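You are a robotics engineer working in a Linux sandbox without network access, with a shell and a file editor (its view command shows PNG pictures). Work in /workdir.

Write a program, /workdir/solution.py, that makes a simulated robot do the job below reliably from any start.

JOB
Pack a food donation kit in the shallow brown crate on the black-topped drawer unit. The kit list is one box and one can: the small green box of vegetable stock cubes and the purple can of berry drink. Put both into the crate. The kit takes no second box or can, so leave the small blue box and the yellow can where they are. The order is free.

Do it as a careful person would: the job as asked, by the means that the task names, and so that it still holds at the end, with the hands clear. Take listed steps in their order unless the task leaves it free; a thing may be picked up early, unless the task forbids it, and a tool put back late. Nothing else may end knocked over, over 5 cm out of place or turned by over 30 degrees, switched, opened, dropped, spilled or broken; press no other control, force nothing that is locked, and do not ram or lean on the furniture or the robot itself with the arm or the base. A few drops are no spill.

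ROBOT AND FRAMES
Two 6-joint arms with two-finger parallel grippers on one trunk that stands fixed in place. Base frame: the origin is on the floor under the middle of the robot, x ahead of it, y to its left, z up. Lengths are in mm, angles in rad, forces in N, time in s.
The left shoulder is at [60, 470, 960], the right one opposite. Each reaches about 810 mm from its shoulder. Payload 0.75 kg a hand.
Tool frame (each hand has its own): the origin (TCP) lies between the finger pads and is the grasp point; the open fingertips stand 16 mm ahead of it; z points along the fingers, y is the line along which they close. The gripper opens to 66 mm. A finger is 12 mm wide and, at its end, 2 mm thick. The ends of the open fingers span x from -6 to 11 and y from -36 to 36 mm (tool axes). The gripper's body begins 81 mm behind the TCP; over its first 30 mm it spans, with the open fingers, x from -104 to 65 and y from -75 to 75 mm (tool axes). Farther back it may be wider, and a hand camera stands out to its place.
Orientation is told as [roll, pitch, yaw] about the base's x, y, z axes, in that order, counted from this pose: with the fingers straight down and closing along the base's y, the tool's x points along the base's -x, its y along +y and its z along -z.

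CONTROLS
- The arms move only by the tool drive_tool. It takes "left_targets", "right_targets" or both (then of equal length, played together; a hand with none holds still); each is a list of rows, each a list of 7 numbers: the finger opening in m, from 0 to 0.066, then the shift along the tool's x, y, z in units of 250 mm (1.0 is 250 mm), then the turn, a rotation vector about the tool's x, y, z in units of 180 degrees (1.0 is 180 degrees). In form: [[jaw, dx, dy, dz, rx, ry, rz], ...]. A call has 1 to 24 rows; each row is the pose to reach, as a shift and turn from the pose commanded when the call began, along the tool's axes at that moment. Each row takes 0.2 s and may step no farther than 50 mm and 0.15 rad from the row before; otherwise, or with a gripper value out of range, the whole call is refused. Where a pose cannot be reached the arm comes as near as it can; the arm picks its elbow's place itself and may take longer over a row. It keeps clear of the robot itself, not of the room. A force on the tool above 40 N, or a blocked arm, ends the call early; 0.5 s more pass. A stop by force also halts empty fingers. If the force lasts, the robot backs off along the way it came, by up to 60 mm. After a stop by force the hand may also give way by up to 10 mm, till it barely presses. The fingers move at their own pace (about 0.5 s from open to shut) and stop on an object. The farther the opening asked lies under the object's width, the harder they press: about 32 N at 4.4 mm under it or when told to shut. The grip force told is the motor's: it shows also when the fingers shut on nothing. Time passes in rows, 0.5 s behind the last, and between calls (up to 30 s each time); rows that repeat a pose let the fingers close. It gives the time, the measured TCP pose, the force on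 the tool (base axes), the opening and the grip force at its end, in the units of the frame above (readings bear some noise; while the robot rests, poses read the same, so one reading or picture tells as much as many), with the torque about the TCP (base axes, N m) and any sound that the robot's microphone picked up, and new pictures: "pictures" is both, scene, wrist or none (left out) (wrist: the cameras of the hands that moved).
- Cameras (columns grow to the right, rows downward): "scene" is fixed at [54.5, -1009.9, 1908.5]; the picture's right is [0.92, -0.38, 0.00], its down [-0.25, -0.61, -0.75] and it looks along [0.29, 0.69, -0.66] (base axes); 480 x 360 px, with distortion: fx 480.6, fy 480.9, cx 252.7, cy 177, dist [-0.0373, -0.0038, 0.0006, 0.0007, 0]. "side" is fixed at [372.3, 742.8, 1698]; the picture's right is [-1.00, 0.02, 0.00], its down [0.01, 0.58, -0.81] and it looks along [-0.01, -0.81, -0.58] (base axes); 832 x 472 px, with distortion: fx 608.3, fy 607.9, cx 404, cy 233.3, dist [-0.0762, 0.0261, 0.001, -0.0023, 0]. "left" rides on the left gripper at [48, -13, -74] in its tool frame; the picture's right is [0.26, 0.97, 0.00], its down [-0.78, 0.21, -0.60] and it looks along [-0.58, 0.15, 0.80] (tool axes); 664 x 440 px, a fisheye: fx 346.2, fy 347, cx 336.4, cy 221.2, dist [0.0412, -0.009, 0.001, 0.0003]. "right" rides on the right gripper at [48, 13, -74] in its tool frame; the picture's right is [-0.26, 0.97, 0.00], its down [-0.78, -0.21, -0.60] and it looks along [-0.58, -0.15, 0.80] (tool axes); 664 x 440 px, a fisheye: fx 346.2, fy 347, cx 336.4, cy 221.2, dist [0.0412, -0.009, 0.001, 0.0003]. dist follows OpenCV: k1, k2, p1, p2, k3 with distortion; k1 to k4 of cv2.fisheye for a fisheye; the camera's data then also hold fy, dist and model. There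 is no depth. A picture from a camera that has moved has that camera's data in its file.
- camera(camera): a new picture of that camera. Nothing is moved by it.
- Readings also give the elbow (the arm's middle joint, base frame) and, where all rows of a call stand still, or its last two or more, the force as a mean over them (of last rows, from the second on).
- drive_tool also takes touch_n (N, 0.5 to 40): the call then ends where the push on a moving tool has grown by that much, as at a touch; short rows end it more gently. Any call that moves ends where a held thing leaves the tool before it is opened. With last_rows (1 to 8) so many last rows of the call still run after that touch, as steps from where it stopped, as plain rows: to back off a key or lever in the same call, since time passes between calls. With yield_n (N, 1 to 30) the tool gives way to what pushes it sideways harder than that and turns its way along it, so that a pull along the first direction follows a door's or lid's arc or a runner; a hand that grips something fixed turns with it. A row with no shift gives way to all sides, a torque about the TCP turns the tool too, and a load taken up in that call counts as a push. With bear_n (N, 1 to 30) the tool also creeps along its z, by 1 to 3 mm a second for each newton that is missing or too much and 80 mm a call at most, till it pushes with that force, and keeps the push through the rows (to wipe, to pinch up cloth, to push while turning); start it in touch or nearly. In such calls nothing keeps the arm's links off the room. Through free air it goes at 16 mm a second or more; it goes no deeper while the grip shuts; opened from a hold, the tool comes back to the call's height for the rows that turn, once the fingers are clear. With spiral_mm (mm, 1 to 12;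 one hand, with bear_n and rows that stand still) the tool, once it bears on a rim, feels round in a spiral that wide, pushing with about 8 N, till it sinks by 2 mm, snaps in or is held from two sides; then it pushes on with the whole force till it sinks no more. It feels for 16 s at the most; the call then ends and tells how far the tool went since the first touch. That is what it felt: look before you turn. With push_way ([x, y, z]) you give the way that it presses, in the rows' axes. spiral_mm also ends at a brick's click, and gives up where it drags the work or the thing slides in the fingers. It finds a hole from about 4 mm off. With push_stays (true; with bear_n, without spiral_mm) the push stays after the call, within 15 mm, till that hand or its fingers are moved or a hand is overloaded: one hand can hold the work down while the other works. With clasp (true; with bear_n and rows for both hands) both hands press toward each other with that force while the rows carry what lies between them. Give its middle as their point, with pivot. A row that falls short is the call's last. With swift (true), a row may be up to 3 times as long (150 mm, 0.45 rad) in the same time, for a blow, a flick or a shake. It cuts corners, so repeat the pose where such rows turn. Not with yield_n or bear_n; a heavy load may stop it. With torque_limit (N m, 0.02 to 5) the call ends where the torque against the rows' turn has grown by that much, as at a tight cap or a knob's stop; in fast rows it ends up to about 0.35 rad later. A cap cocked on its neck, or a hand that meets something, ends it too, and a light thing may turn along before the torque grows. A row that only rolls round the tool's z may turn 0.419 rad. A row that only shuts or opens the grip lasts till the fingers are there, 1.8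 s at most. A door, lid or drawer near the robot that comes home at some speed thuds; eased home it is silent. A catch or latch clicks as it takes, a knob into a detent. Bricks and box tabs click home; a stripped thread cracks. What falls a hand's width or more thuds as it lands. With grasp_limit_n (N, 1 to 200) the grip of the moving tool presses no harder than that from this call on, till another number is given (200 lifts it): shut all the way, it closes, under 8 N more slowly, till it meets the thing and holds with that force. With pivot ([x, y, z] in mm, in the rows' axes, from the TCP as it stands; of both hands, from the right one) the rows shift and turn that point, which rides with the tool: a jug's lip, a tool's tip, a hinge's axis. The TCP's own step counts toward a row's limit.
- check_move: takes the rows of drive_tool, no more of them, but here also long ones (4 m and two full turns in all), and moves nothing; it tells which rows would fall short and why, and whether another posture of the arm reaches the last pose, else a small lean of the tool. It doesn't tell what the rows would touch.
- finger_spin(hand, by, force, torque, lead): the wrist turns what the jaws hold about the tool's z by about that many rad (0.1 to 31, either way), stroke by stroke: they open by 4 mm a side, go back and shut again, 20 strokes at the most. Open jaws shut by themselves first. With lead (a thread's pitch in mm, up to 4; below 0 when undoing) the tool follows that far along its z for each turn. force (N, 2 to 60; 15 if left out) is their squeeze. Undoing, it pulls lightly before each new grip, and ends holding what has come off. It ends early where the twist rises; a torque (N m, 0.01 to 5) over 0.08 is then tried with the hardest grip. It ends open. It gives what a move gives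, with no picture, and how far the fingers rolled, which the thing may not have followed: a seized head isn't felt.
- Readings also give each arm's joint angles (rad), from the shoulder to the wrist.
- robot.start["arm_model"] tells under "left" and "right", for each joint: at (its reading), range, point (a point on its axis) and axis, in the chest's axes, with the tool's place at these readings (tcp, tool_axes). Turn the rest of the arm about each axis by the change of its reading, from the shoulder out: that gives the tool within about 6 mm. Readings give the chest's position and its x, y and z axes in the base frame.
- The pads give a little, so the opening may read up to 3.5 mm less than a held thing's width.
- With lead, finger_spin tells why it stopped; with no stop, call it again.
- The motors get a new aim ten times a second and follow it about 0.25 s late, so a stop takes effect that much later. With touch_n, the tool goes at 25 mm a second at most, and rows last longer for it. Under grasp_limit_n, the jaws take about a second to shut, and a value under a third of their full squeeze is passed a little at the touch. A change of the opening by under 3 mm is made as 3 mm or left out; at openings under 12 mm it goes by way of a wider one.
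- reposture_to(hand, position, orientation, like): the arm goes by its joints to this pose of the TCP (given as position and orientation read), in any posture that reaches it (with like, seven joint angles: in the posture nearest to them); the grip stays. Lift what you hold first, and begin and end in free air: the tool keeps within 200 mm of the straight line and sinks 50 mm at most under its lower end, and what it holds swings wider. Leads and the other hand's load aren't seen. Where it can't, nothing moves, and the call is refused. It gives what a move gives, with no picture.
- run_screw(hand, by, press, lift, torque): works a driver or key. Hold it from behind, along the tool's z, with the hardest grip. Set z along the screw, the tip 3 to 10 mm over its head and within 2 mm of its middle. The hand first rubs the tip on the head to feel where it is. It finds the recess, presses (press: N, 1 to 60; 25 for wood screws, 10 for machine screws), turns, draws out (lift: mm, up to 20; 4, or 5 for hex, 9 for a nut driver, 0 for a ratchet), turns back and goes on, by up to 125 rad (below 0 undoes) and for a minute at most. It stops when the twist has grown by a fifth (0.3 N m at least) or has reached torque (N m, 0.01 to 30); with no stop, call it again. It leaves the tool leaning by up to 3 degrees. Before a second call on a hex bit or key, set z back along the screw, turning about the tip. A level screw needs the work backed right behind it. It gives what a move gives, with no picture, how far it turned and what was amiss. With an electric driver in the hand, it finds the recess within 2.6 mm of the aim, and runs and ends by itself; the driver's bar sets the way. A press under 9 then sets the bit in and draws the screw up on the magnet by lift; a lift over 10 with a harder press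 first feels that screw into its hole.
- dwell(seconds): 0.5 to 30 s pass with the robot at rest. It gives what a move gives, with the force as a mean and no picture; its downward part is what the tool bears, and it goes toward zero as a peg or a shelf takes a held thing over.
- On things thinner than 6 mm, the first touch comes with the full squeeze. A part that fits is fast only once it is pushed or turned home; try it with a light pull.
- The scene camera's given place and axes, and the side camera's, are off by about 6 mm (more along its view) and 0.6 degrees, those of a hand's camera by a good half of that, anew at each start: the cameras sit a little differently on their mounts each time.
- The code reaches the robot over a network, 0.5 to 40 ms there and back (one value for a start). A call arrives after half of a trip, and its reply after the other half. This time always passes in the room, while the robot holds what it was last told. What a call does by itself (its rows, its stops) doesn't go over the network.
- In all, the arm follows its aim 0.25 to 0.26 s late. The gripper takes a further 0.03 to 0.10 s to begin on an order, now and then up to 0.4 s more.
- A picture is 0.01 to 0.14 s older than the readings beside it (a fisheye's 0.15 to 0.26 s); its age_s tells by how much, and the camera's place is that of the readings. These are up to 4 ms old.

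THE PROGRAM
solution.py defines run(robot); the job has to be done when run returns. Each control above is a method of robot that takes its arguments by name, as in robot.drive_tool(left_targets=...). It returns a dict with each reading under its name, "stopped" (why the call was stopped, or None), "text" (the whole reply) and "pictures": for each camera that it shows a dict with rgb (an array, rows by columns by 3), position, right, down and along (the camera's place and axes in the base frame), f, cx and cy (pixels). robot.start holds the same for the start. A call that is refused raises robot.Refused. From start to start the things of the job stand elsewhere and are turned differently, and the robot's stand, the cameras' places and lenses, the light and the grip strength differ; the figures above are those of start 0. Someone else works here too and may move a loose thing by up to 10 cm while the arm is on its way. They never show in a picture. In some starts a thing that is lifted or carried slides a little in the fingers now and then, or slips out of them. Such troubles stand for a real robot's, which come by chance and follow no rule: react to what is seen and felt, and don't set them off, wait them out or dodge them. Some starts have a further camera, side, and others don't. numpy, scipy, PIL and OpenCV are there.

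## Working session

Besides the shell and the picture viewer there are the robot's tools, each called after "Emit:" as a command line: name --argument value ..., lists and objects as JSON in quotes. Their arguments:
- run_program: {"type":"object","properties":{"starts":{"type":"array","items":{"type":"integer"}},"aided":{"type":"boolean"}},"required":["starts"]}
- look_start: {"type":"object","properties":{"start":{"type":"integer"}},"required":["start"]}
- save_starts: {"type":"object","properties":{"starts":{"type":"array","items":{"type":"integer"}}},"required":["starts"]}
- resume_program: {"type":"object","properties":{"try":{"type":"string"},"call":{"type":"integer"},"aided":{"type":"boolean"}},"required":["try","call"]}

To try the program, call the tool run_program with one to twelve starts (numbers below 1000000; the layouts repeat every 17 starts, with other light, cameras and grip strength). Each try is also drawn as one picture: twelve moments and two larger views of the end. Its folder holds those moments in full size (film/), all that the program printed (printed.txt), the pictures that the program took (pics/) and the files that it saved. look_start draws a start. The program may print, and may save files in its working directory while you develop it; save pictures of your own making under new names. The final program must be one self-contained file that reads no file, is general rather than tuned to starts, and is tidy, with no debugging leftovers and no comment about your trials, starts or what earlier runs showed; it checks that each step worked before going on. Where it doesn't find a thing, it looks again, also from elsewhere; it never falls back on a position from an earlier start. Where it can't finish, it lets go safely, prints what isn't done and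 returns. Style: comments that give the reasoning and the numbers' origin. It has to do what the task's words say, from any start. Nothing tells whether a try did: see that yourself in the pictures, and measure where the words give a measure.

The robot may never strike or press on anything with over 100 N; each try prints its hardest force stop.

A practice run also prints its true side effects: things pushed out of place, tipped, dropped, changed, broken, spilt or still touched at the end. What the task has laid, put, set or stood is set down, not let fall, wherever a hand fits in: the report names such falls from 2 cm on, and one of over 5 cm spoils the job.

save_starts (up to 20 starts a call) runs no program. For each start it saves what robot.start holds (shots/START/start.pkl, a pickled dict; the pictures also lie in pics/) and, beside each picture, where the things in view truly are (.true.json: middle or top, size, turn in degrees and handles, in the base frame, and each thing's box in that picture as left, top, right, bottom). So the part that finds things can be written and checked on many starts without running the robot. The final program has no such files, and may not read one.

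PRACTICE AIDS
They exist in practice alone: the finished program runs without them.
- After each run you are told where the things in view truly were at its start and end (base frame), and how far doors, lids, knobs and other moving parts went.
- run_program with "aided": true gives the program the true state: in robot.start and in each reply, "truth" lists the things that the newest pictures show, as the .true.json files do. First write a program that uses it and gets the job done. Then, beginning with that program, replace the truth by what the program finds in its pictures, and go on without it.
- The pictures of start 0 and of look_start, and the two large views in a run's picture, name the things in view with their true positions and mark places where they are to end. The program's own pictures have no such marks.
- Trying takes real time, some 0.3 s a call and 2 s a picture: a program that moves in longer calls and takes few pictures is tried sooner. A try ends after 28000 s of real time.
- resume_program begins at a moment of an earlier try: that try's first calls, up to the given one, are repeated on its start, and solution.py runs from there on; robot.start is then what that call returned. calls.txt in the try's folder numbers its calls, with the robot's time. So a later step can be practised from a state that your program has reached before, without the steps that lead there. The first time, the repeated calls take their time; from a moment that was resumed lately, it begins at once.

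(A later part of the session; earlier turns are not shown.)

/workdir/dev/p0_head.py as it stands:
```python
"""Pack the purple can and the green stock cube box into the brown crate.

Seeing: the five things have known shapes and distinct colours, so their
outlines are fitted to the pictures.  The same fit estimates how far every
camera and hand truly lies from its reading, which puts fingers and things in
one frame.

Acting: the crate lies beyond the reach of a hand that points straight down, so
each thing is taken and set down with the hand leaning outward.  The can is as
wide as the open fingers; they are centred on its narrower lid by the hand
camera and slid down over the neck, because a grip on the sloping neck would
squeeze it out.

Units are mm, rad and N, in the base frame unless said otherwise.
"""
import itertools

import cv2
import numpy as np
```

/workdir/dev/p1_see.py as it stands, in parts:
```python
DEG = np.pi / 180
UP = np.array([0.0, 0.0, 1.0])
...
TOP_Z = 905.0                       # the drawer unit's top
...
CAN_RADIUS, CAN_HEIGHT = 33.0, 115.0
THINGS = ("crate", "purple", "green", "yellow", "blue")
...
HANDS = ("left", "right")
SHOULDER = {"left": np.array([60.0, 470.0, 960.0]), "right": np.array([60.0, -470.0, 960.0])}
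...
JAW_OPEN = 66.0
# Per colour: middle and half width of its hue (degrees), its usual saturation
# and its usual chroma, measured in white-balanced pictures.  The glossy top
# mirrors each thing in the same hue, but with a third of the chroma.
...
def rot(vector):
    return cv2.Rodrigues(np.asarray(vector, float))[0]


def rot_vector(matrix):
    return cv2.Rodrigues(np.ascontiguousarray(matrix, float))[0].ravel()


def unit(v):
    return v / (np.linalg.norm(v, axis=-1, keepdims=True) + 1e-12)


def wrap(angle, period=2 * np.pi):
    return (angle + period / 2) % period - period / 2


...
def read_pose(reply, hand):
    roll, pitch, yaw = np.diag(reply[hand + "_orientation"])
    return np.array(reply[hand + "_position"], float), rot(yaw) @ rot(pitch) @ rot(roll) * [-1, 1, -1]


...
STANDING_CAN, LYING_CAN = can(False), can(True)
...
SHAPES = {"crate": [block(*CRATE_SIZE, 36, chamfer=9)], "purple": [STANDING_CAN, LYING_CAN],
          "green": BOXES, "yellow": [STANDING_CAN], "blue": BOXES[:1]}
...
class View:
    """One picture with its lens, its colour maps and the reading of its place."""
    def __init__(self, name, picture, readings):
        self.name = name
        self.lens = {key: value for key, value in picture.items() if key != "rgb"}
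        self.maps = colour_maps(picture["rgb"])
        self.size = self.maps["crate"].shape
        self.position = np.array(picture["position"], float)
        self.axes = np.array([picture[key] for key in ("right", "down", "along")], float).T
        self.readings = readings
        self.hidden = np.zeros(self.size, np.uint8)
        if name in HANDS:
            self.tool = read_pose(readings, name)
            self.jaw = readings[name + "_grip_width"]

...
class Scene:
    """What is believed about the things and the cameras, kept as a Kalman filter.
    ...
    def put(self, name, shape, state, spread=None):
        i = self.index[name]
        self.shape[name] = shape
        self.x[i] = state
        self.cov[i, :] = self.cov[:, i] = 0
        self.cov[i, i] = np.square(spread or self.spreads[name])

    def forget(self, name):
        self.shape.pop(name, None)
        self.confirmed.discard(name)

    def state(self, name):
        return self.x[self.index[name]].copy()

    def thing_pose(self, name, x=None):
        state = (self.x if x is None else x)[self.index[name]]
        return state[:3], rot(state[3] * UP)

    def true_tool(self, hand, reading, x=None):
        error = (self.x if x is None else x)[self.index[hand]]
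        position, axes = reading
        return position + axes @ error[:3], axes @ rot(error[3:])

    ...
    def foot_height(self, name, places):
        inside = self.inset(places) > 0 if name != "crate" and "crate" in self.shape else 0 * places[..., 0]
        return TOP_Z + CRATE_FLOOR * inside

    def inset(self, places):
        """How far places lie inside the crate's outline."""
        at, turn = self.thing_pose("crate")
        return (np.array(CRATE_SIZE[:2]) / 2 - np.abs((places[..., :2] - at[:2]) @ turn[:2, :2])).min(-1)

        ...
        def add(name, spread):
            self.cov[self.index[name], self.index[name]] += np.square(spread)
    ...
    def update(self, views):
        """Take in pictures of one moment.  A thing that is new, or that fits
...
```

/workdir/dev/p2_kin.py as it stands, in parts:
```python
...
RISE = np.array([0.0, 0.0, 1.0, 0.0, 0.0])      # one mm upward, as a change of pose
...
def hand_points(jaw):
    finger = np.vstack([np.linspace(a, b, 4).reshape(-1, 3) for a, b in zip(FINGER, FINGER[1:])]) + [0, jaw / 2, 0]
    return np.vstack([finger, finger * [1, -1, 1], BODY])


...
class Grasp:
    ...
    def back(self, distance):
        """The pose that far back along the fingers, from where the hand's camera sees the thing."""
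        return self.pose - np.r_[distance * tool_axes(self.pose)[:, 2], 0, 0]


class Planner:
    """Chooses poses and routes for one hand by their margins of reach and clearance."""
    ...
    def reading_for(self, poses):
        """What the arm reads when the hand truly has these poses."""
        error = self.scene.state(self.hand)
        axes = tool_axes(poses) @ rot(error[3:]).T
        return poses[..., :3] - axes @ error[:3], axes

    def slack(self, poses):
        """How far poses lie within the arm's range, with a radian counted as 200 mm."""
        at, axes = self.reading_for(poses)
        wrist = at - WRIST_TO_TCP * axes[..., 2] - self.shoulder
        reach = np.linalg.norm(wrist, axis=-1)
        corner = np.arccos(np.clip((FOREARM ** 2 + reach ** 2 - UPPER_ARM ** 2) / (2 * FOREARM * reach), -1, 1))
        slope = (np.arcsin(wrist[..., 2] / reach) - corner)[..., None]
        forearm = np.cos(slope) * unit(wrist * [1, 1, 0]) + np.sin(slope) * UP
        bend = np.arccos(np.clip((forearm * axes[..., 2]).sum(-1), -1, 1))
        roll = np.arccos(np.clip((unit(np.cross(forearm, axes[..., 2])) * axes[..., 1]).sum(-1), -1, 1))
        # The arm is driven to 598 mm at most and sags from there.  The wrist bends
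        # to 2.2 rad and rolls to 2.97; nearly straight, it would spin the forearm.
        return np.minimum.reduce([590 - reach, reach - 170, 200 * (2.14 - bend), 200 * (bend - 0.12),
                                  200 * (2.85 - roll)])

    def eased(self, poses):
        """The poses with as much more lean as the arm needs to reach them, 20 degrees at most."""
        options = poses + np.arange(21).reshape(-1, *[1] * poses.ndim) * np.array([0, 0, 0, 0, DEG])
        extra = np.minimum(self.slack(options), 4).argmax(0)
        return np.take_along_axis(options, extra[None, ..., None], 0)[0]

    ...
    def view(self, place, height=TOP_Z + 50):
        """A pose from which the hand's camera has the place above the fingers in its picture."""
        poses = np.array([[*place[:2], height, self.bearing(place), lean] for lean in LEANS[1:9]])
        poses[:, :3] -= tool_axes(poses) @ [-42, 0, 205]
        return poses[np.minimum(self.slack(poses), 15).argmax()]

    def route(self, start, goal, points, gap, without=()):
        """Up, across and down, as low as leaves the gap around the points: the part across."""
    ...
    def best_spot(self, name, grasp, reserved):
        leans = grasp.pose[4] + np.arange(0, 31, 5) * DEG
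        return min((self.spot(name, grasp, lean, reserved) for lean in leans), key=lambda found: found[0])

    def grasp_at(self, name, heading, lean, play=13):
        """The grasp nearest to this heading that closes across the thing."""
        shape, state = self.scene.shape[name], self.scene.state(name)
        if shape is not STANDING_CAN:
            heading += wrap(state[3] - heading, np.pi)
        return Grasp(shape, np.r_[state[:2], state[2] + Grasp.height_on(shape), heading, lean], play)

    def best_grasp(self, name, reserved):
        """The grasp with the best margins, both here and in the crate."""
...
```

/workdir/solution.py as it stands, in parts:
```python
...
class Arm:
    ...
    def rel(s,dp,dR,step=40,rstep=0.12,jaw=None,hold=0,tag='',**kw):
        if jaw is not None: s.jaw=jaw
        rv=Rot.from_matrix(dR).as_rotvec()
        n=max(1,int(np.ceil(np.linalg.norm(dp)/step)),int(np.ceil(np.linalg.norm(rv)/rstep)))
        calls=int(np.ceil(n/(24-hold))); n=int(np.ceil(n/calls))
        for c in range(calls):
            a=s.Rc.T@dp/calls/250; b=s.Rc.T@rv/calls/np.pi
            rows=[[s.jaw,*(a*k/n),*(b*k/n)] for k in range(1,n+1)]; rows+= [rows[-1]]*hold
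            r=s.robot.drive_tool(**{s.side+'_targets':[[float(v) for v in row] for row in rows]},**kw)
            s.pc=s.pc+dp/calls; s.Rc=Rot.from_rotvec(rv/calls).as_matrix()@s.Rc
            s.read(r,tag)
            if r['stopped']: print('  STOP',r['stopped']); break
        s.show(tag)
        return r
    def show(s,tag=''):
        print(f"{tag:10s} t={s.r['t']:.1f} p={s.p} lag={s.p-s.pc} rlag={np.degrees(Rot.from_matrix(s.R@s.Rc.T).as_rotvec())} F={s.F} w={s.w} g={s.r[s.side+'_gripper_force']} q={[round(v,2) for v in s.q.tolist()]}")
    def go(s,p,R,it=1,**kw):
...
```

```bash
cd /workdir/dev; df -h /workdir | tail -1; sed -i 's/200 \* (bend - 0.12)/200 * (bend - 0.2)/' p2_kin.py
cat > p3_job.py <<'EOF'


# ------------------------------------------------------------------ acting

class Trouble(Exception):
    """A step didn't work out."""


class Arms:
    """Drives one hand at a time, so that it truly gets where it is sent."""

    def __init__(self, robot):
        self.robot, self.readings = robot, robot.start
        self.scene = Scene()
        self.fixed = [name for name in robot.start["pictures"] if name not in HANDS]
        self.scene.update([View(name, picture, robot.start) for name, picture in robot.start["pictures"].items()])
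        self.grasp = None               # set while the hand holds something
        self.use(HANDS[0])

    def use(self, hand):
        self.hand, self.plan = hand, Planner(self.scene, hand)
        self.jaw = min(self.width(), JAW_OPEN)

    def width(self):
        return self.readings[self.hand + "_grip_width"]

    def pose(self):
        at, axes = self.scene.true_tool(self.hand, read_pose(self.readings, self.hand))
        bearing = self.plan.bearing(at)
        heading = bearing + wrap(np.arctan2(-axes[0, 1], axes[1, 1]) - bearing)
        return np.r_[at, heading, np.arctan2(axes[:2, 2] @ [np.cos(heading), np.sin(heading)], -axes[2, 2])]

    def look(self, cameras):
        self.readings = self.robot.dwell(seconds=0.5)       # pictures are up to 0.26 s old
        if self.grasp:
            pose = self.pose()
            self.scene.put(self.scene.held, self.grasp.shape, pose[:4] - [0, 0, self.grasp.height, 0])
        self.scene.update([View(name, self.robot.camera(camera=name)["pictures"][name], self.readings)
                           for name in (self.hand, *cameras)])

    def send(self, rows, **options):
        rows = [[self.jaw / 1000, *map(float, np.r_[row[:3] / 250, row[3:] / np.pi])] for row in rows]
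        self.readings = self.robot.drive_tool(**{self.hand + "_targets": rows}, **options)
        return self.readings["stopped"]

    def drive(self, way, pace, **options):
        """Go through these poses at pace mm a row; tells why it was stopped, if it was.

        The rows are reckoned from the measured pose.  The arm adds them to the
        commanded one, so the lag that it has built up is made up for."""
        poses = [self.pose()]
        for goal in way:
            change = goal - poses[-1]
            count = 1 + int(max(np.linalg.norm(change[:3]) / pace, np.abs(change[3:]).max() / 0.09))
            poses.extend(np.linspace(poses[-1], goal, count + 1)[1:])
        todo = list(zip(*self.plan.reading_for(np.array(poses[1:]))))
        while todo:
            at, axes = read_pose(self.readings, self.hand)
            rows = [np.zeros(6)]
            while todo and len(rows) <= 24:
                step = np.r_[(todo[0][0] - at) @ axes, rot_vector(axes.T @ todo[0][1])] - rows[-1]
                excess = max(np.linalg.norm(step[:3]) / 45, np.linalg.norm(step[3:]) / 0.13, 1)
                rows.append(rows[-1] + step / excess)
                if excess == 1:
                    todo.pop(0)
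            stopped = self.send(rows[1:], **options)
            self.check_hold()
            if stopped:
                return stopped
        return None

    def move(self, *way, pace=25):
        stopped = self.drive(way, pace)
        if stopped:
            raise Trouble(f"the arm was stopped: {stopped}")

    def miss(self, pose):
        """How far the hand is from the pose: ahead, to the left and above."""
        return (self.pose() - pose)[:3] @ rot(pose[3] * UP)

    def settle(self, pose, tolerance, tries=4):
        """Friction leaves the arm up to 20 mm short after it has turned back, so ask again."""
        for _ in range(tries):
            if np.all(np.abs(self.miss(pose)) <= tolerance):
                return
            self.move(pose)

    def travel(self, goal):
        """Bring the empty hand to a pose, keeping 40 mm off everything on the way across."""
        goal = self.plan.eased(goal)
        way = self.plan.route(self.pose(), goal, hand_points(self.jaw), 40)
        self.settle(way[0], 10)
        self.move(*way[1:], goal, pace=32)

    def grip(self, opening, limit=200):
        self.jaw = opening
        self.send(np.zeros((3, 6)), grasp_limit_n=limit)

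    def open(self, opening):
        self.grasp = self.scene.held = None
        for _ in range(4):              # the fingers are sometimes late
            self.grip(opening)
            if self.width() > opening - 3 and self.readings[self.hand + "_gripper_force"] < 3:
                return
        raise Trouble("the fingers don't open")

    def check_hold(self):
        """Fingers that have lost the thing run on inward; 4 mm is more than the pads give."""
        if self.grasp and self.width() < self.grasp.width - 6:
            name = self.scene.held
            self.scene.forget(name)
            self.scene.fallen.add(name)
            self.grasp = self.scene.held = None
            raise Trouble("it slipped out of the fingers")


class Packer(Arms):
    """The job: find each thing, take it, set it down in the crate and see that it is there."""

    def choose_hand(self):
        """Take the hand that is nearer to the work, and draw the other one out of the way."""
        places = [self.scene.state(name)[:2] for name in ("crate", *KIT) if name in self.scene.shape]
        idle, working = sorted(HANDS, key=lambda hand: -sum(np.sum((p - SHOULDER[hand][:2]) ** 2) for p in places))
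        self.use(idle)
        pose = self.pose()
        outward = pose[:2] - SHOULDER[idle][:2]
        if np.linalg.norm(outward) > 280:       # back along its own arm there is room
            self.move(np.r_[SHOULDER[idle][:2] + 240 * unit(outward), pose[2:]])
        self.use(working)

    def lookouts(self):
        """Places that together cover the top: before the crate, in it, and to both sides."""
        shoulder = self.plan.shoulder[:2]
        crate = self.scene.state("crate")[:2] if "crate" in self.scene.shape else np.array([500.0, 0.0])
        outward = unit(crate - shoulder)
        left = np.array([-outward[1], outward[0]])
        return [shoulder + 380 * outward, crate, shoulder + 450 * outward + 170 * left,
                shoulder + 450 * outward - 170 * left, shoulder + 280 * outward]

    def find(self, name):
        """Look until the hand's camera shows the thing where the others agree that it is."""
        lookouts = self.lookouts() * 2
        aimed = False
        while lookouts:
            aimed = name in self.scene.shape and not aimed
            self.travel(self.plan.view(self.scene.state(name) if aimed else lookouts.pop(0)))
            self.look(self.fixed)
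            if self.scene.evidence[name][self.hand] > 0.15 and (aimed or name in self.scene.confirmed):
                return
        raise Trouble("it can't be found")

    def in_crate(self, name):
        at, turn = self.scene.thing_pose(name)
        return self.scene.inset(self.scene.shape[name].corners @ turn.T + at).min() > -2

    def reserved(self, name):
        """The box needs the crate's nearest spot: its low hand can't lean as far over the rim."""
        if name == "green" or "green" not in self.scene.shape or self.in_crate("green"):
            return None
        return self.plan.spot("green", self.plan.grasp_at("green", 0, 25 * DEG), 25 * DEG)[1]

    def aim(self, name, grasp):
        """Look at the thing from close by, and give the grasp anew."""
        self.look(self.fixed[:1])
        if self.scene.shape.get(name) is not grasp.shape or self.scene.evidence[name][self.hand] < 0.08:
            raise Trouble("it isn't where it was")
        fresh = self.plan.grasp_at(name, *grasp.pose[3:], grasp.play)
        if np.linalg.norm((fresh.pose - grasp.pose)[:2]) > 20 or abs(fresh.pose[3] - grasp.pose[3]) > 15 * DEG:
            raise Trouble("it has been moved")
        return fresh

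    def take(self, name):
        cost, grasp = self.plan.best_grasp(name, self.reserved(name))
        standing = grasp.shape is STANDING_CAN
        self.open(grasp.jaw)
        near = 85 if standing else 70 if grasp.shape is LYING_CAN else 55
        far = np.array([grasp.back(near + extra) for extra in (70, 45, 20)])
        self.travel(far[self.plan.slack(far).clip(max=0).argmax()])
        grasp = self.aim(name, grasp)
        for _ in range(3):
            self.move(grasp.back(near), pace=20)
            self.settle(grasp.back(near), [6, 3, 6])
            grasp = self.aim(name, grasp)
            if np.all(np.abs(self.miss(grasp.back(near))) < [12, 6, 12]):
                break
        if standing:
            # Come down over the lid, which leaves 5.7 mm on either side; the
            # fingertips hang 20 mm under the TCP and pass 8 mm over it.
            above = grasp.pose + (CAN_HEIGHT - grasp.height + 28) * RISE
            self.move(above, pace=15)
            self.settle(above, [6, 1.2, 8], tries=6)
        self.move(grasp.pose, pace=8)
        self.settle(grasp.pose, [6, 4, 4], tries=2)
        if self.miss(grasp.pose)[2] > 10:
            raise Trouble("the fingers don't get down beside it")
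        # The carton is light and would dent; 12 N holds ten times its weight.
        self.grip(0, 12 if name == "green" else 200)
        if not grasp.width - 4 < self.width() < grasp.width + 4:
            raise Trouble(f"the fingers shut to {self.width():.0f} mm")
        self.grasp, self.scene.held = grasp, name

    def carry(self, name):
        """Bring the thing over its spot, and see that the crate is still under it."""
        points = np.vstack([hand_points(self.grasp.width), self.grasp.load])
        for _ in range(3):
            spot = self.plan.best_spot(name, self.grasp, self.reserved(name))[1]
            crate = self.scene.state("crate")
            way = self.plan.route(self.pose(), spot, points, 28, [name])
            self.move(way[0], pace=15)
            self.settle(way[0], [12, 12, 5])
            self.move(*way[1:], pace=22)
            self.look(self.fixed)
            self.check_hold()
            if "crate" not in self.scene.shape:
                raise Trouble("the crate isn't where it was")
            change = self.scene.state("crate") - crate
            if np.linalg.norm(change[:2]) + 150 * abs(wrap(change[3], np.pi)) < 12:
                return spot
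        raise Trouble("the crate doesn't stay in its place")

    def set_down(self, name, spot):
        """Lower the thing until it rests, let go, and lift the fingers off it."""
        grasp = self.grasp
        above = self.plan.eased(spot + 75 * RISE)
        self.settle(np.r_[spot[:2], self.pose()[2:]], [5, 6, 99], tries=3)
        self.move(spot + 22 * RISE, pace=12)
        for _ in range(5):
            before = self.pose()[2]
            stopped = self.drive([spot - 14 * RISE], 4, touch_n=6)
            if before - self.pose()[2] < 2.5 or not stopped:
                break
        pose = self.pose()
        self.open(grasp.jaw)
        self.scene.put(name, grasp.shape, [*pose[:2], self.scene.foot_height(name, pose), pose[3]], [8, 8, 1, 8 * DEG])
        self.move(np.r_[pose[:2], above[2:]], pace=10)

    def back_off(self):
        """After a trouble: rise clear of whatever the fingers are near."""
        if not self.grasp:
            self.open(max(self.jaw, 56))
        pose = self.pose()
        if pose[2] < TOP_Z + 160:
            self.drive([self.plan.eased(pose + min(70, TOP_Z + 170 - pose[2]) * RISE)], 12)

    def pack(self, name):
        for _ in range(10):
            try:
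                if not self.grasp:
                    if "crate" not in self.scene.confirmed:
                        self.find("crate")
                    self.find(name)
                    if self.in_crate(name):
                        return True
                    self.take(name)
                self.set_down(name, self.carry(name))
            except Trouble as trouble:
                print(f"{KIT[name]}: {trouble}")
                self.back_off()
        return False


KIT = {"purple": "the purple can", "green": "the green box"}


def run(robot):
    packer = Packer(robot)
    packer.choose_hand()
    for name in KIT:
        print(KIT[name], packer.pack(name))
EOF
cat > p9_dev.py <<'EOF'


# ======== development harness
import pickle, sys, traceback, time
np.set_printoptions(precision=1, suppress=True, linewidth=220)
NOSIDE = %NOSIDE%
TRACE = open('trace.txt', 'w')
def tr(*a): print(*a, file=TRACE, flush=True)
class Proxy:
    def __init__(s, robot):
        s.r = robot; s.Refused = robot.Refused; s.start = dict(robot.start); s.packer = None; s.truth = {}
        if NOSIDE: s.start['pictures'] = {k: v for k, v in s.start['pictures'].items() if k != 'side'}
        s.log = [('start', {}, robot.start)]; s.n = 0
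    def __getattr__(s, name):
        f = getattr(s.r, name)
        def call(**kw):
            r = f(**kw); s.n += 1; s.log.append((name, kw, r))
            if name == 'drive_tool':
                h = 'left' if 'left_targets' in kw else 'right'; rows = kw[h + '_targets']
                st = [f.name for f in traceback.extract_stack()[:-1]]; st = st[st.index('run0') + 1:] if 'run0' in st else st
                P = s.packer; P.readings = r; p = P.pose()
                tr(f"{s.n:3d} t={r['t']:5.1f} {'/'.join(x for x in st if x not in ('send','drive','pack','move')):22s} n={len(rows):2d} d={np.array(rows[-1][1:4])*250} -> {p[:3]} {p[3]/DEG:.0f} {p[4]/DEG:.1f} F={np.array(r[h+'_wrist_force'])} w={r[h+'_grip_width']} g={r[h+'_gripper_force']}", 'STOP ' + r['stopped'] if r['stopped'] else '', [l for l in r['text'].split('\n') if 'sound' in l or 'short' in l] or '')
            return r
        return call
run0 = run
_use = Arms.use
def use(s, hand): s.robot.packer = s; _use(s, hand)
Arms.use = use
_upd = Scene.update
def upd(s, views):
    _upd(s, views); h = [v.name for v in views if v.name in HANDS][-1]; e = s.state(h)
    tr('    LOOK', ' '.join(f"{n[0]}:{s.state(n)[0]:.0f},{s.state(n)[1]:.0f},{s.state(n)[3]/DEG:.0f}{'' if s.shape[n] is SHAPES[n][0] else '!'+str(SHAPES[n].index(s.shape[n]))}({'/'.join(f'{x:.1f}' for x in s.evidence[n].values())})" if n in s.shape else n[0] + ':-' for n in THINGS), e[:3], e[3:] / DEG, s.state(h + ' mount'))
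Scene.update = upd
_bg = Planner.best_grasp
def bg(s, name, res):
    c, g = _bg(s, name, res); tr('    GRASP', name, round(c), g.pose[:3], g.pose[3:] / DEG, g.jaw); return c, g
Planner.best_grasp = bg
_sd = Packer.set_down
def sd(s, name, spot): tr('    SPOT', name, spot[:3], spot[3:] / DEG); _sd(s, name, spot)
Packer.set_down = sd
def run(robot):
    P = Proxy(robot)
    try: run0(P)
    finally:
        TRACE.close()
        pickle.dump(P.log, open('log.pkl', 'wb'))
EOF
cat > mk.sh <<'EOF'
#!/bin/bash
# mk.sh dev|noside|final
cd /workdir/dev
cat p0_head.py p1_see.py p2_kin.py p3_job.py > ../solution.py
if [ "$1" = dev ]; then sed 's/%NOSIDE%/False/' p9_dev.py >> ../solution.py; fi
if [ "$1" = noside ]; then sed 's/%NOSIDE%/True/' p9_dev.py >> ../solution.py; fi
if [ -n "$2" ]; then cat $2 >> ../solution.py; fi
python -m py_compile ../solution.py && echo built $1
EOF
chmod +x mk.sh; ./mk.sh dev; rm -rf ../__pycache__
```

```text
/dev/vda        252G  2.9G   79G   4% /
built dev
```

Emit:
run_program --starts '[0]' --aided true

```text
start 0: the program ran to its end; ended at 99 s after 87 calls; force stops 0; side effects: none; picture: runs/007_start0/film.png
truly, at the start (base frame, mm): stock cube box middle [369.0, -260.0, 930.0], turned -84.0 degrees; onion tray middle [629.0, -98.0, 940.0], turned 54.0 degrees; drink can middle [295.0, -186.0, 962.0], turned -146.0 degrees; stock cube box middle [500.0, -310.0, 930.0], turned -110.0 degrees; drink can middle [475.0, -423.0, 962.0], turned -143.0 degrees
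truly, at the end (base frame, mm): stock cube box middle [511.0, -67.0, 934.0], turned -140.0 degrees; onion tray middle [629.0, -98.0, 940.0], turned 54.0 degrees; drink can middle [627.0, -161.0, 966.0], turned -169.0 degrees; stock cube box middle [500.0, -310.0, 930.0], turned -110.0 degrees; drink can middle [475.0, -423.0, 962.0], turned -143.0 degrees; top kitchen drawer middle [556.0, -151.0, 784.0], slid to 0.0 (shut 0.0, open 400.0)
truly, parts that move: top kitchen drawer slides from 0 (shut) to 400 (open) mm: 0 at the start, 0 to 0 on the way, 0 at the end; second kitchen drawer slides from 0 (shut) to 400 (open) mm: 0 at the start, 0 to 0 on the way, 0 at the end
the purple can: it has been moved
the purple can True
the green box True
```

```bash
cd /workdir; cat runs/007_start0/trace.txt | cut -c1-230
```

```text
    LOOK c:631,-101,54(1.1/0.5/0.0/1.1) p:295,-189,4(0.3/0.2/0.0/0.6) g:369,-265,95(0.4/1.0/0.0/0.6) y:476,-428,1(0.5/0.4/0.0/1.1) b:500,-316,71(0.4/1.1/0.0/0.9) [0. 0. 0.] [0. 0. 0.] [-2.5  0.9  0.4]
  1 t=  4.6 _run_module_as_main/_run_code/<module>/run/run/find/travel n=16 d=[15.9 -6.2 13.4] -> [ 258.9 -232.9 1151.3] 50 4.2 F=[ 8.1 10.7  9.3] w=65.9 g=0.0  
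    LOOK c:631,-101,54(0.8/1.1/1.1) p:294,-189,2(0.4/0.3/0.6) g:369,-265,95(1.0/0.4/0.6) y:476,-428,4(0.4/0.5/1.1) b:501,-316,71(1.0/0.4/0.9) [ 0.5 -0.6 -6.4] [ 1.7 -1.3  2.1] [ 2.5  0.6 -1.4]
    GRASP purple -4 [ 294.5 -188.8  983.2] [50.2 35. ] 66.0
  6 t=  8.1 _run_module_as_main/_run_code/<module>/run/run/take/open/grip n= 3 d=[0. 0. 0.] -> [ 257.5 -234.1 1151.6] 50 3.2 F=[6.9 9.4 6.8] w=65.9 g=0.0  
  7 t= 10.6 _run_module_as_main/_run_code/<module>/run/run/take/travel n=10 d=[28.4  1.5 39.2] -> [ 236.1 -258.1 1112.2] 50 35.3 F=[5.8 7.9 7. ] w=65.9 g=0.1  
    LOOK c:632,-100,54(0.7/1.1) p:295,-188,7(0.8/0.3) g:370,-264,96(1.1/0.5) y:476,-428,3(0.3/0.5) b:501,-315,70(1.1/0.4) [-0.1  0.3 -8. ] [ 1.4 -1.5  0.8] [ 2.5  0.6 -1.4]
 11 t= 13.3 _run_module_as_main/_run_code/<module>/run/run/take n= 4 d=[-1.4 -3.6 74.2] -> [ 262.2 -227.5 1061.9] 50 36.3 F=[ 0.3 -1.8  7. ] w=65.9 g=0.1  
 12 t= 14.0 _run_module_as_main/_run_code/<module>/run/run/take/settle n= 1 d=[3.6 0.  8.7] -> [ 263.3 -226.5 1052.1] 50 35.1 F=[-0.2 -1.6  6.5] w=65.9 g=0.0  
    LOOK c:633,-99,54(0.4/1.1) p:359,-129,9(1.1/0.0) g:369,-264,96(1.1/0.5) y:477,-427,3(0.0/0.5) b:501,-315,70(1.0/0.4) [-0.6  1.5 -7.3] [ 0.8 -1.7  0.5] [ 2.5  0.6 -1.4]
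 16 t= 16.6 _run_module_as_main/_run_code/<module>/run/run/back_off/open/grip n= 3 d=[0. 0. 0.] -> [ 262.6 -225.4 1050.3] 50 35.0 F=[-0.7 -1.7  4.8] w=65.9 g=0.0  
 17 t= 17.8 _run_module_as_main/_run_code/<module>/run/run/back_off n= 3 d=[-13.6   0.3 -20.7] -> [ 262.2 -225.6 1067.9] 50 33.9 F=[-1.3 -3.2 -8. ] w=65.9 g=0.0  
 18 t= 20.5 _run_module_as_main/_run_code/<module>/run/run/find/travel n=11 d=[-108.   -11.8  -34.6] -> [ 319.2 -170.4 1161.3] 49 5.7 F=[-10.4 -11.6 -11.9] w=65.9 g=0.1  
    LOOK c:632,-100,54(0.8/1.1/1.1) p:357,-130,7(0.4/0.4/0.6) g:370,-263,96(0.9/0.5/0.3) y:476,-427,3(0.6/0.5/1.1) b:501,-314,71(1.1/0.4/0.9) [-1.6 -0.  -5.7] [ 1.6 -1.4  2.1] [ 2.5  0.6 -1.4]
    GRASP purple -4 [ 357.5 -130.5  983.3] [48.8 35. ] 66.0
 23 t= 24.0 _run_module_as_main/_run_code/<module>/run/run/take/open/grip n= 3 d=[0. 0. 0.] -> [ 321.5 -170.4 1160.1] 48 5.4 F=[-7.9 -8.8 -9.9] w=65.9 g=0.0  
 24 t= 26.0 _run_module_as_main/_run_code/<module>/run/run/take/travel n= 7 d=[35.6 -0.6 47.3] -> [ 302.2 -196.4 1103.1] 48 34.0 F=[ 6.9 10.1  5.1] w=65.9 g=0.0  
    LOOK c:633,-99,54(0.7/1.1) p:358,-130,6(0.8/0.4) g:370,-263,96(0.3/0.5) y:477,-426,3(0.0/0.5) b:501,-314,70(1.1/0.4) [-1.4 -0.2 -8.8] [ 0.7 -1.5  0.5] [ 2.5  0.6 -1.4]
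 28 t= 28.6 _run_module_as_main/_run_code/<module>/run/run/take n= 4 d=[-5.4  0.2 65.8] -> [ 323.4 -169.7 1065. ] 49 36.3 F=[0.1 0.8 5.9] w=65.9 g=0.0  
 29 t= 29.4 _run_module_as_main/_run_code/<module>/run/run/take/settle n= 1 d=[ 4.  -0.1 12.1] -> [ 325.8 -166.7 1052.7] 48 35.0 F=[ 2.4 -0.7  5.7] w=65.9 g=0.1  
    LOOK c:634,-98,54(0.5/1.1) p:358,-130,6(1.0/0.4) g:370,-263,96(0.3/0.5) y:478,-426,3(0.0/0.5) b:501,-314,69(0.6/0.4) [-2.2  1.8 -7.9] [ 0.3 -1.6  0.3] [ 2.5  0.6 -1.4]
 33 t= 32.0 _run_module_as_main/_run_code/<module>/run/run/take n= 4 d=[-37.8  -3.   29.5] -> [ 356.7 -131.4 1043.8] 49 34.6 F=[-8.6 -7.7 -4.8] w=65.9 g=0.0  
 34 t= 34.1 _run_module_as_main/_run_code/<module>/run/run/take n= 8 d=[31.2 -0.8 51.8] -> [ 361.2 -127.2  988.1] 49 35.2 F=[ 0.8 -0.6  5.7] w=65.9 g=0.1  
 35 t= 34.9 _run_module_as_main/_run_code/<module>/run/run/take/settle n= 1 d=[6.1 0.1 1.6] -> [ 358.5 -130.8  979.7] 49 34.8 F=[2.2 4.  5.4] w=65.9 g=0.1  
 36 t= 36.2 _run_module_as_main/_run_code/<module>/run/run/take/grip n= 3 d=[0. 0. 0.] -> [ 358.8 -130.9  979.1] 48 34.8 F=[-0.4  0.2  2.6] w=64.8 g=31.8  
 37 t= 38.3 _run_module_as_main/_run_code/<module>/run/run/carry n= 7 d=[-54.6  -0.1 -83.8] -> [ 358.4 -129.9 1055.4] 49 32.1 F=[  1.3   1.7 -11.5] w=64.8 g=32.1  
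 38 t= 39.0 _run_module_as_main/_run_code/<module>/run/run/carry/settle n= 1 d=[-12.   -0.9 -20.6] -> [ 359.8 -130.4 1080.1] 49 34.5 F=[  1.3   2.6 -11.2] w=64.8 g=32.2  
 39 t= 44.0 _run_module_as_main/_run_code/<module>/run/run/carry n=22 d=[-134.6 -223.2   74.1] -> [ 623.4 -160.9 1108.8] 29 44.0 F=[-18.6  -8.8  -9.4] w=64.8 g=31.9  
    LOOK c:633,-98,54(0.1/0.8/1.1) p:624,-161,29(5.0/0.2/0.5) g:370,-263,94(0.0/0.5/0.7) y:477,-426,3(0.0/0.5/1.1) b:501,-314,71(0.0/0.5/0.9) [-3.2  1.8 -6.6] [ 0.  -1.4 -0.2] [ 2.5  0.6 -1.4]
    SPOT purple [ 627.7 -161.   990. ] [28.6 35. ]
 44 t= 47.8 _run_module_as_main/_run_code/<module>/run/run/sd/set_down n= 9 d=[65.6 -4.1 71.8] -> [ 630.4 -162.1 1014.7] 28 35.4 F=[-23.2 -11.5  -9. ] w=64.8 g=32.1  
 45 t= 48.9 _run_module_as_main/_run_code/<module>/run/run/sd/set_down n=10 d=[23.2  2.2 31. ] -> [ 629.4 -162.6 1010.6] 28 34.9 F=[-23.1 -12.1 -11.1] w=64.8 g=32.3 STOP stopped in row 3 (right hand): the force on the tool changed
 46 t= 50.2 _run_module_as_main/_run_code/<module>/run/run/sd/set_down n= 9 d=[19.6  2.1 28.5] -> [ 629.6 -162.6 1009.4] 28 35.0 F=[-22.6 -12.5 -10.8] w=64.8 g=32.4 STOP stopped in row 4 (right hand): the force on the tool changed
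 47 t= 52.3 _run_module_as_main/_run_code/<module>/run/run/sd/set_down/open/grip n= 3 d=[0. 0. 0.] -> [ 628.8 -162.9 1007. ] 28 34.7 F=[-6.9 -4.2 -3.4] w=65.9 g=0.0  
 48 t= 54.0 _run_module_as_main/_run_code/<module>/run/run/sd/set_down n= 6 d=[-33.1  -0.1 -47.8] -> [ 633.  -161.2 1048.2] 29 37.7 F=[ 2.4  1.  -7.6] w=65.9 g=0.1  
 49 t= 55.0 _run_module_as_main/_run_code/<module>/run/run/find/travel/settle n= 2 d=[-24.4   0.2 -31.9] -> [ 632.  -162.5 1093.1] 29 44.2 F=[27.9 14.8  8.4] w=65.9 g=0.1  
 50 t= 57.1 _run_module_as_main/_run_code/<module>/run/run/find/travel n= 8 d=[  74.8    1.8 -109.6] -> [ 523.1 -222.5 1125.3] 28 26.1 F=[20.2  9.8  8.1] w=65.9 g=0.1  
    LOOK c:633,-98,54(0.7/0.8/1.0) p:629,-161,27(0.8/0.2/0.6) g:370,-263,94(0.0/0.5/0.7) y:477,-426,3(0.0/0.5/1.1) b:501,-314,71(0.0/0.4/0.9) [-4.5  1.5 -4.3] [ 1.8 -1.4  0.8] [ 2.5  0.5 -1.4]
 55 t= 61.2 _run_module_as_main/_run_code/<module>/run/run/find/travel n=10 d=[ 183.8   31.3 -120.3] -> [ 317.7 -296.4 1165. ] 33 6.1 F=[11.9  4.8  7.5] w=65.9 g=0.0  
    LOOK c:633,-99,54(0.8/0.9/1.0) p:630,-162,27(0.9/0.2/0.6) g:370,-262,96(0.9/0.5/0.7) y:477,-425,3(0.1/0.5/1.1) b:502,-313,71(1.1/0.4/0.9) [-0.1 -1.8 -4.7] [ 1.8 -1.6  1.8] [ 2.5  0.6 -1.4]
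    GRASP green -59 [ 370.  -261.7  939.9] [95.7 20. ] 56.0
 60 t= 64.5 _run_module_as_main/_run_code/<module>/run/run/take/open/grip n= 3 d=[0. 0. 0.] -> [ 314.5 -302.  1164.7] 32 6.0 F=[5.7 5.1 1.6] w=55.9 g=0.1  
 61 t= 68.9 _run_module_as_main/_run_code/<module>/run/run/take/travel n=19 d=[-38.2 -38.4 109.4] -> [ 370.4 -303.3 1064. ] 96 20.3 F=[-4.  -0.7  0.7] w=55.9 g=0.1  
    LOOK c:634,-98,54(0.4/0.8) p:630,-163,27(0.6/0.2) g:370,-262,96(0.7/0.5) y:477,-425,3(0.0/0.5) b:502,-314,69(0.9/0.4) [ 4.2  1.4 -3.3] [1.4 1.  1.5] [ 2.4  0.6 -1.6]
 65 t= 71.5 _run_module_as_main/_run_code/<module>/run/run/take n= 4 d=[-2.4 -8.2 74.1] -> [ 373.3 -284.   992.5] 96 19.9 F=[1.  0.1 5.8] w=55.9 g=0.0  
    LOOK c:633,-98,54(0.3/0.9) p:629,-163,26(0.0/0.2) g:370,-262,96(0.7/0.3) y:477,-425,3(0.0/0.5) b:501,-314,69(0.6/0.4) [ 3.6  1.3 -1.6] [1.3 0.8 1.2] [ 2.4  0.6 -1.5]
 69 t= 74.8 _run_module_as_main/_run_code/<module>/run/run/take n= 7 d=[-1.4  0.1 54.2] -> [ 370.  -261.8  942. ] 96 20.0 F=[ 1.6 -0.6  5.7] w=55.9 g=0.0  
 70 t= 78.1 _run_module_as_main/_run_code/<module>/run/run/take/grip n= 3 d=[0. 0. 0.] -> [ 368.9 -260.5  940.1] 96 20.1 F=[-2.4 -2.1  3.5] w=28.1 g=9.5  
 71 t= 79.4 _run_module_as_main/_run_code/<module>/run/run/carry n= 3 d=[-14.3   0.6 -37.4] -> [ 368.4 -260.7  965.9] 95 19.3 F=[ 2.7  1.8 -9.1] w=28.1 g=9.2  
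 72 t= 80.3 _run_module_as_main/_run_code/<module>/run/run/carry/settle n= 1 d=[ -5.1   0.2 -13.4] -> [ 368.4 -260.6  980.6] 96 20.1 F=[ 2.9  1.6 -7.4] w=28.1 g=9.5  
 73 t= 85.4 _run_module_as_main/_run_code/<module>/run/run/carry n=20 d=[-206.5 -172.5  -61.7] -> [ 515.2  -67.1 1121.7] 42 37.2 F=[-9.6 -8.9 -7.4] w=28.1 g=9.8  
    LOOK c:634,-98,54(0.3/1.0/1.0) p:631,-162,26(0.6/0.2/0.6) g:515,-68,41(4.1/0.1/0.7) y:478,-425,3(0.0/0.5/0.2) b:503,-315,71(0.0/0.4/0.6) [-4.   0.5 -4.2] [ 1.2 -1.7  0.8] [ 2.4  0.6 -1.6]
    SPOT green [517.6 -66.9 948. ] [41.4 20. ]
 78 t= 90.3 _run_module_as_main/_run_code/<module>/run/run/sd/set_down n=14 d=[100.    1.1 122. ] -> [515.6 -65.9 972.9] 42 20.4 F=[-20.5 -17.3  -6.5] w=28.1 g=9.6  
 79 t= 91.2 _run_module_as_main/_run_code/<module>/run/run/sd/set_down n=10 d=[11.8 -2.9 37. ] -> [515.8 -66.4 971.9] 42 20.2 F=[-14.3 -14.   -7.4] w=28.1 g=9.7 STOP stopped in row 2 (right hand): the force on the tool changed by 
 80 t= 92.9 _run_module_as_main/_run_code/<module>/run/run/sd/set_down/open/grip n= 3 d=[0. 0. 0.] -> [516.  -66.  972.8] 42 20.2 F=[10.4  8.9  4.8] w=56.2 g=0.0  
 81 t= 94.7 _run_module_as_main/_run_code/<module>/run/run/sd/set_down n= 6 d=[-15.8   0.7 -47.5] -> [ 517.5  -66.  1002.8] 41 21.5 F=[ 6.9  5.5 -4.7] w=56.2 g=0.0  
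 82 t= 95.5 _run_module_as_main/_run_code/<module>/run/run/find/travel/settle n= 1 d=[ -7.    0.2 -18.6] -> [ 516.3  -65.2 1027.6] 41 24.9 F=[17.5 16.1  4.2] w=56.2 g=0.0  
 83 t= 97.6 _run_module_as_main/_run_code/<module>/run/run/find/travel n= 8 d=[  60.5    2.8 -141.1] -> [ 432.2 -140.9 1136.4] 41 21.1 F=[8.8 7.5 2.7] w=56.2 g=0.1  
    LOOK c:633,-98,54(0.9/0.9/0.9) p:631,-163,25(0.7/0.2/0.6) g:518,-67,39(0.5/-0.1/0.7) y:478,-425,3(0.0/0.5/0.9) b:502,-313,71(0.6/0.4/0.9) [-3.7 -1.3 -5.4] [ 1.6 -1.6  1.6] [ 2.4  0.6 -1.5]
```

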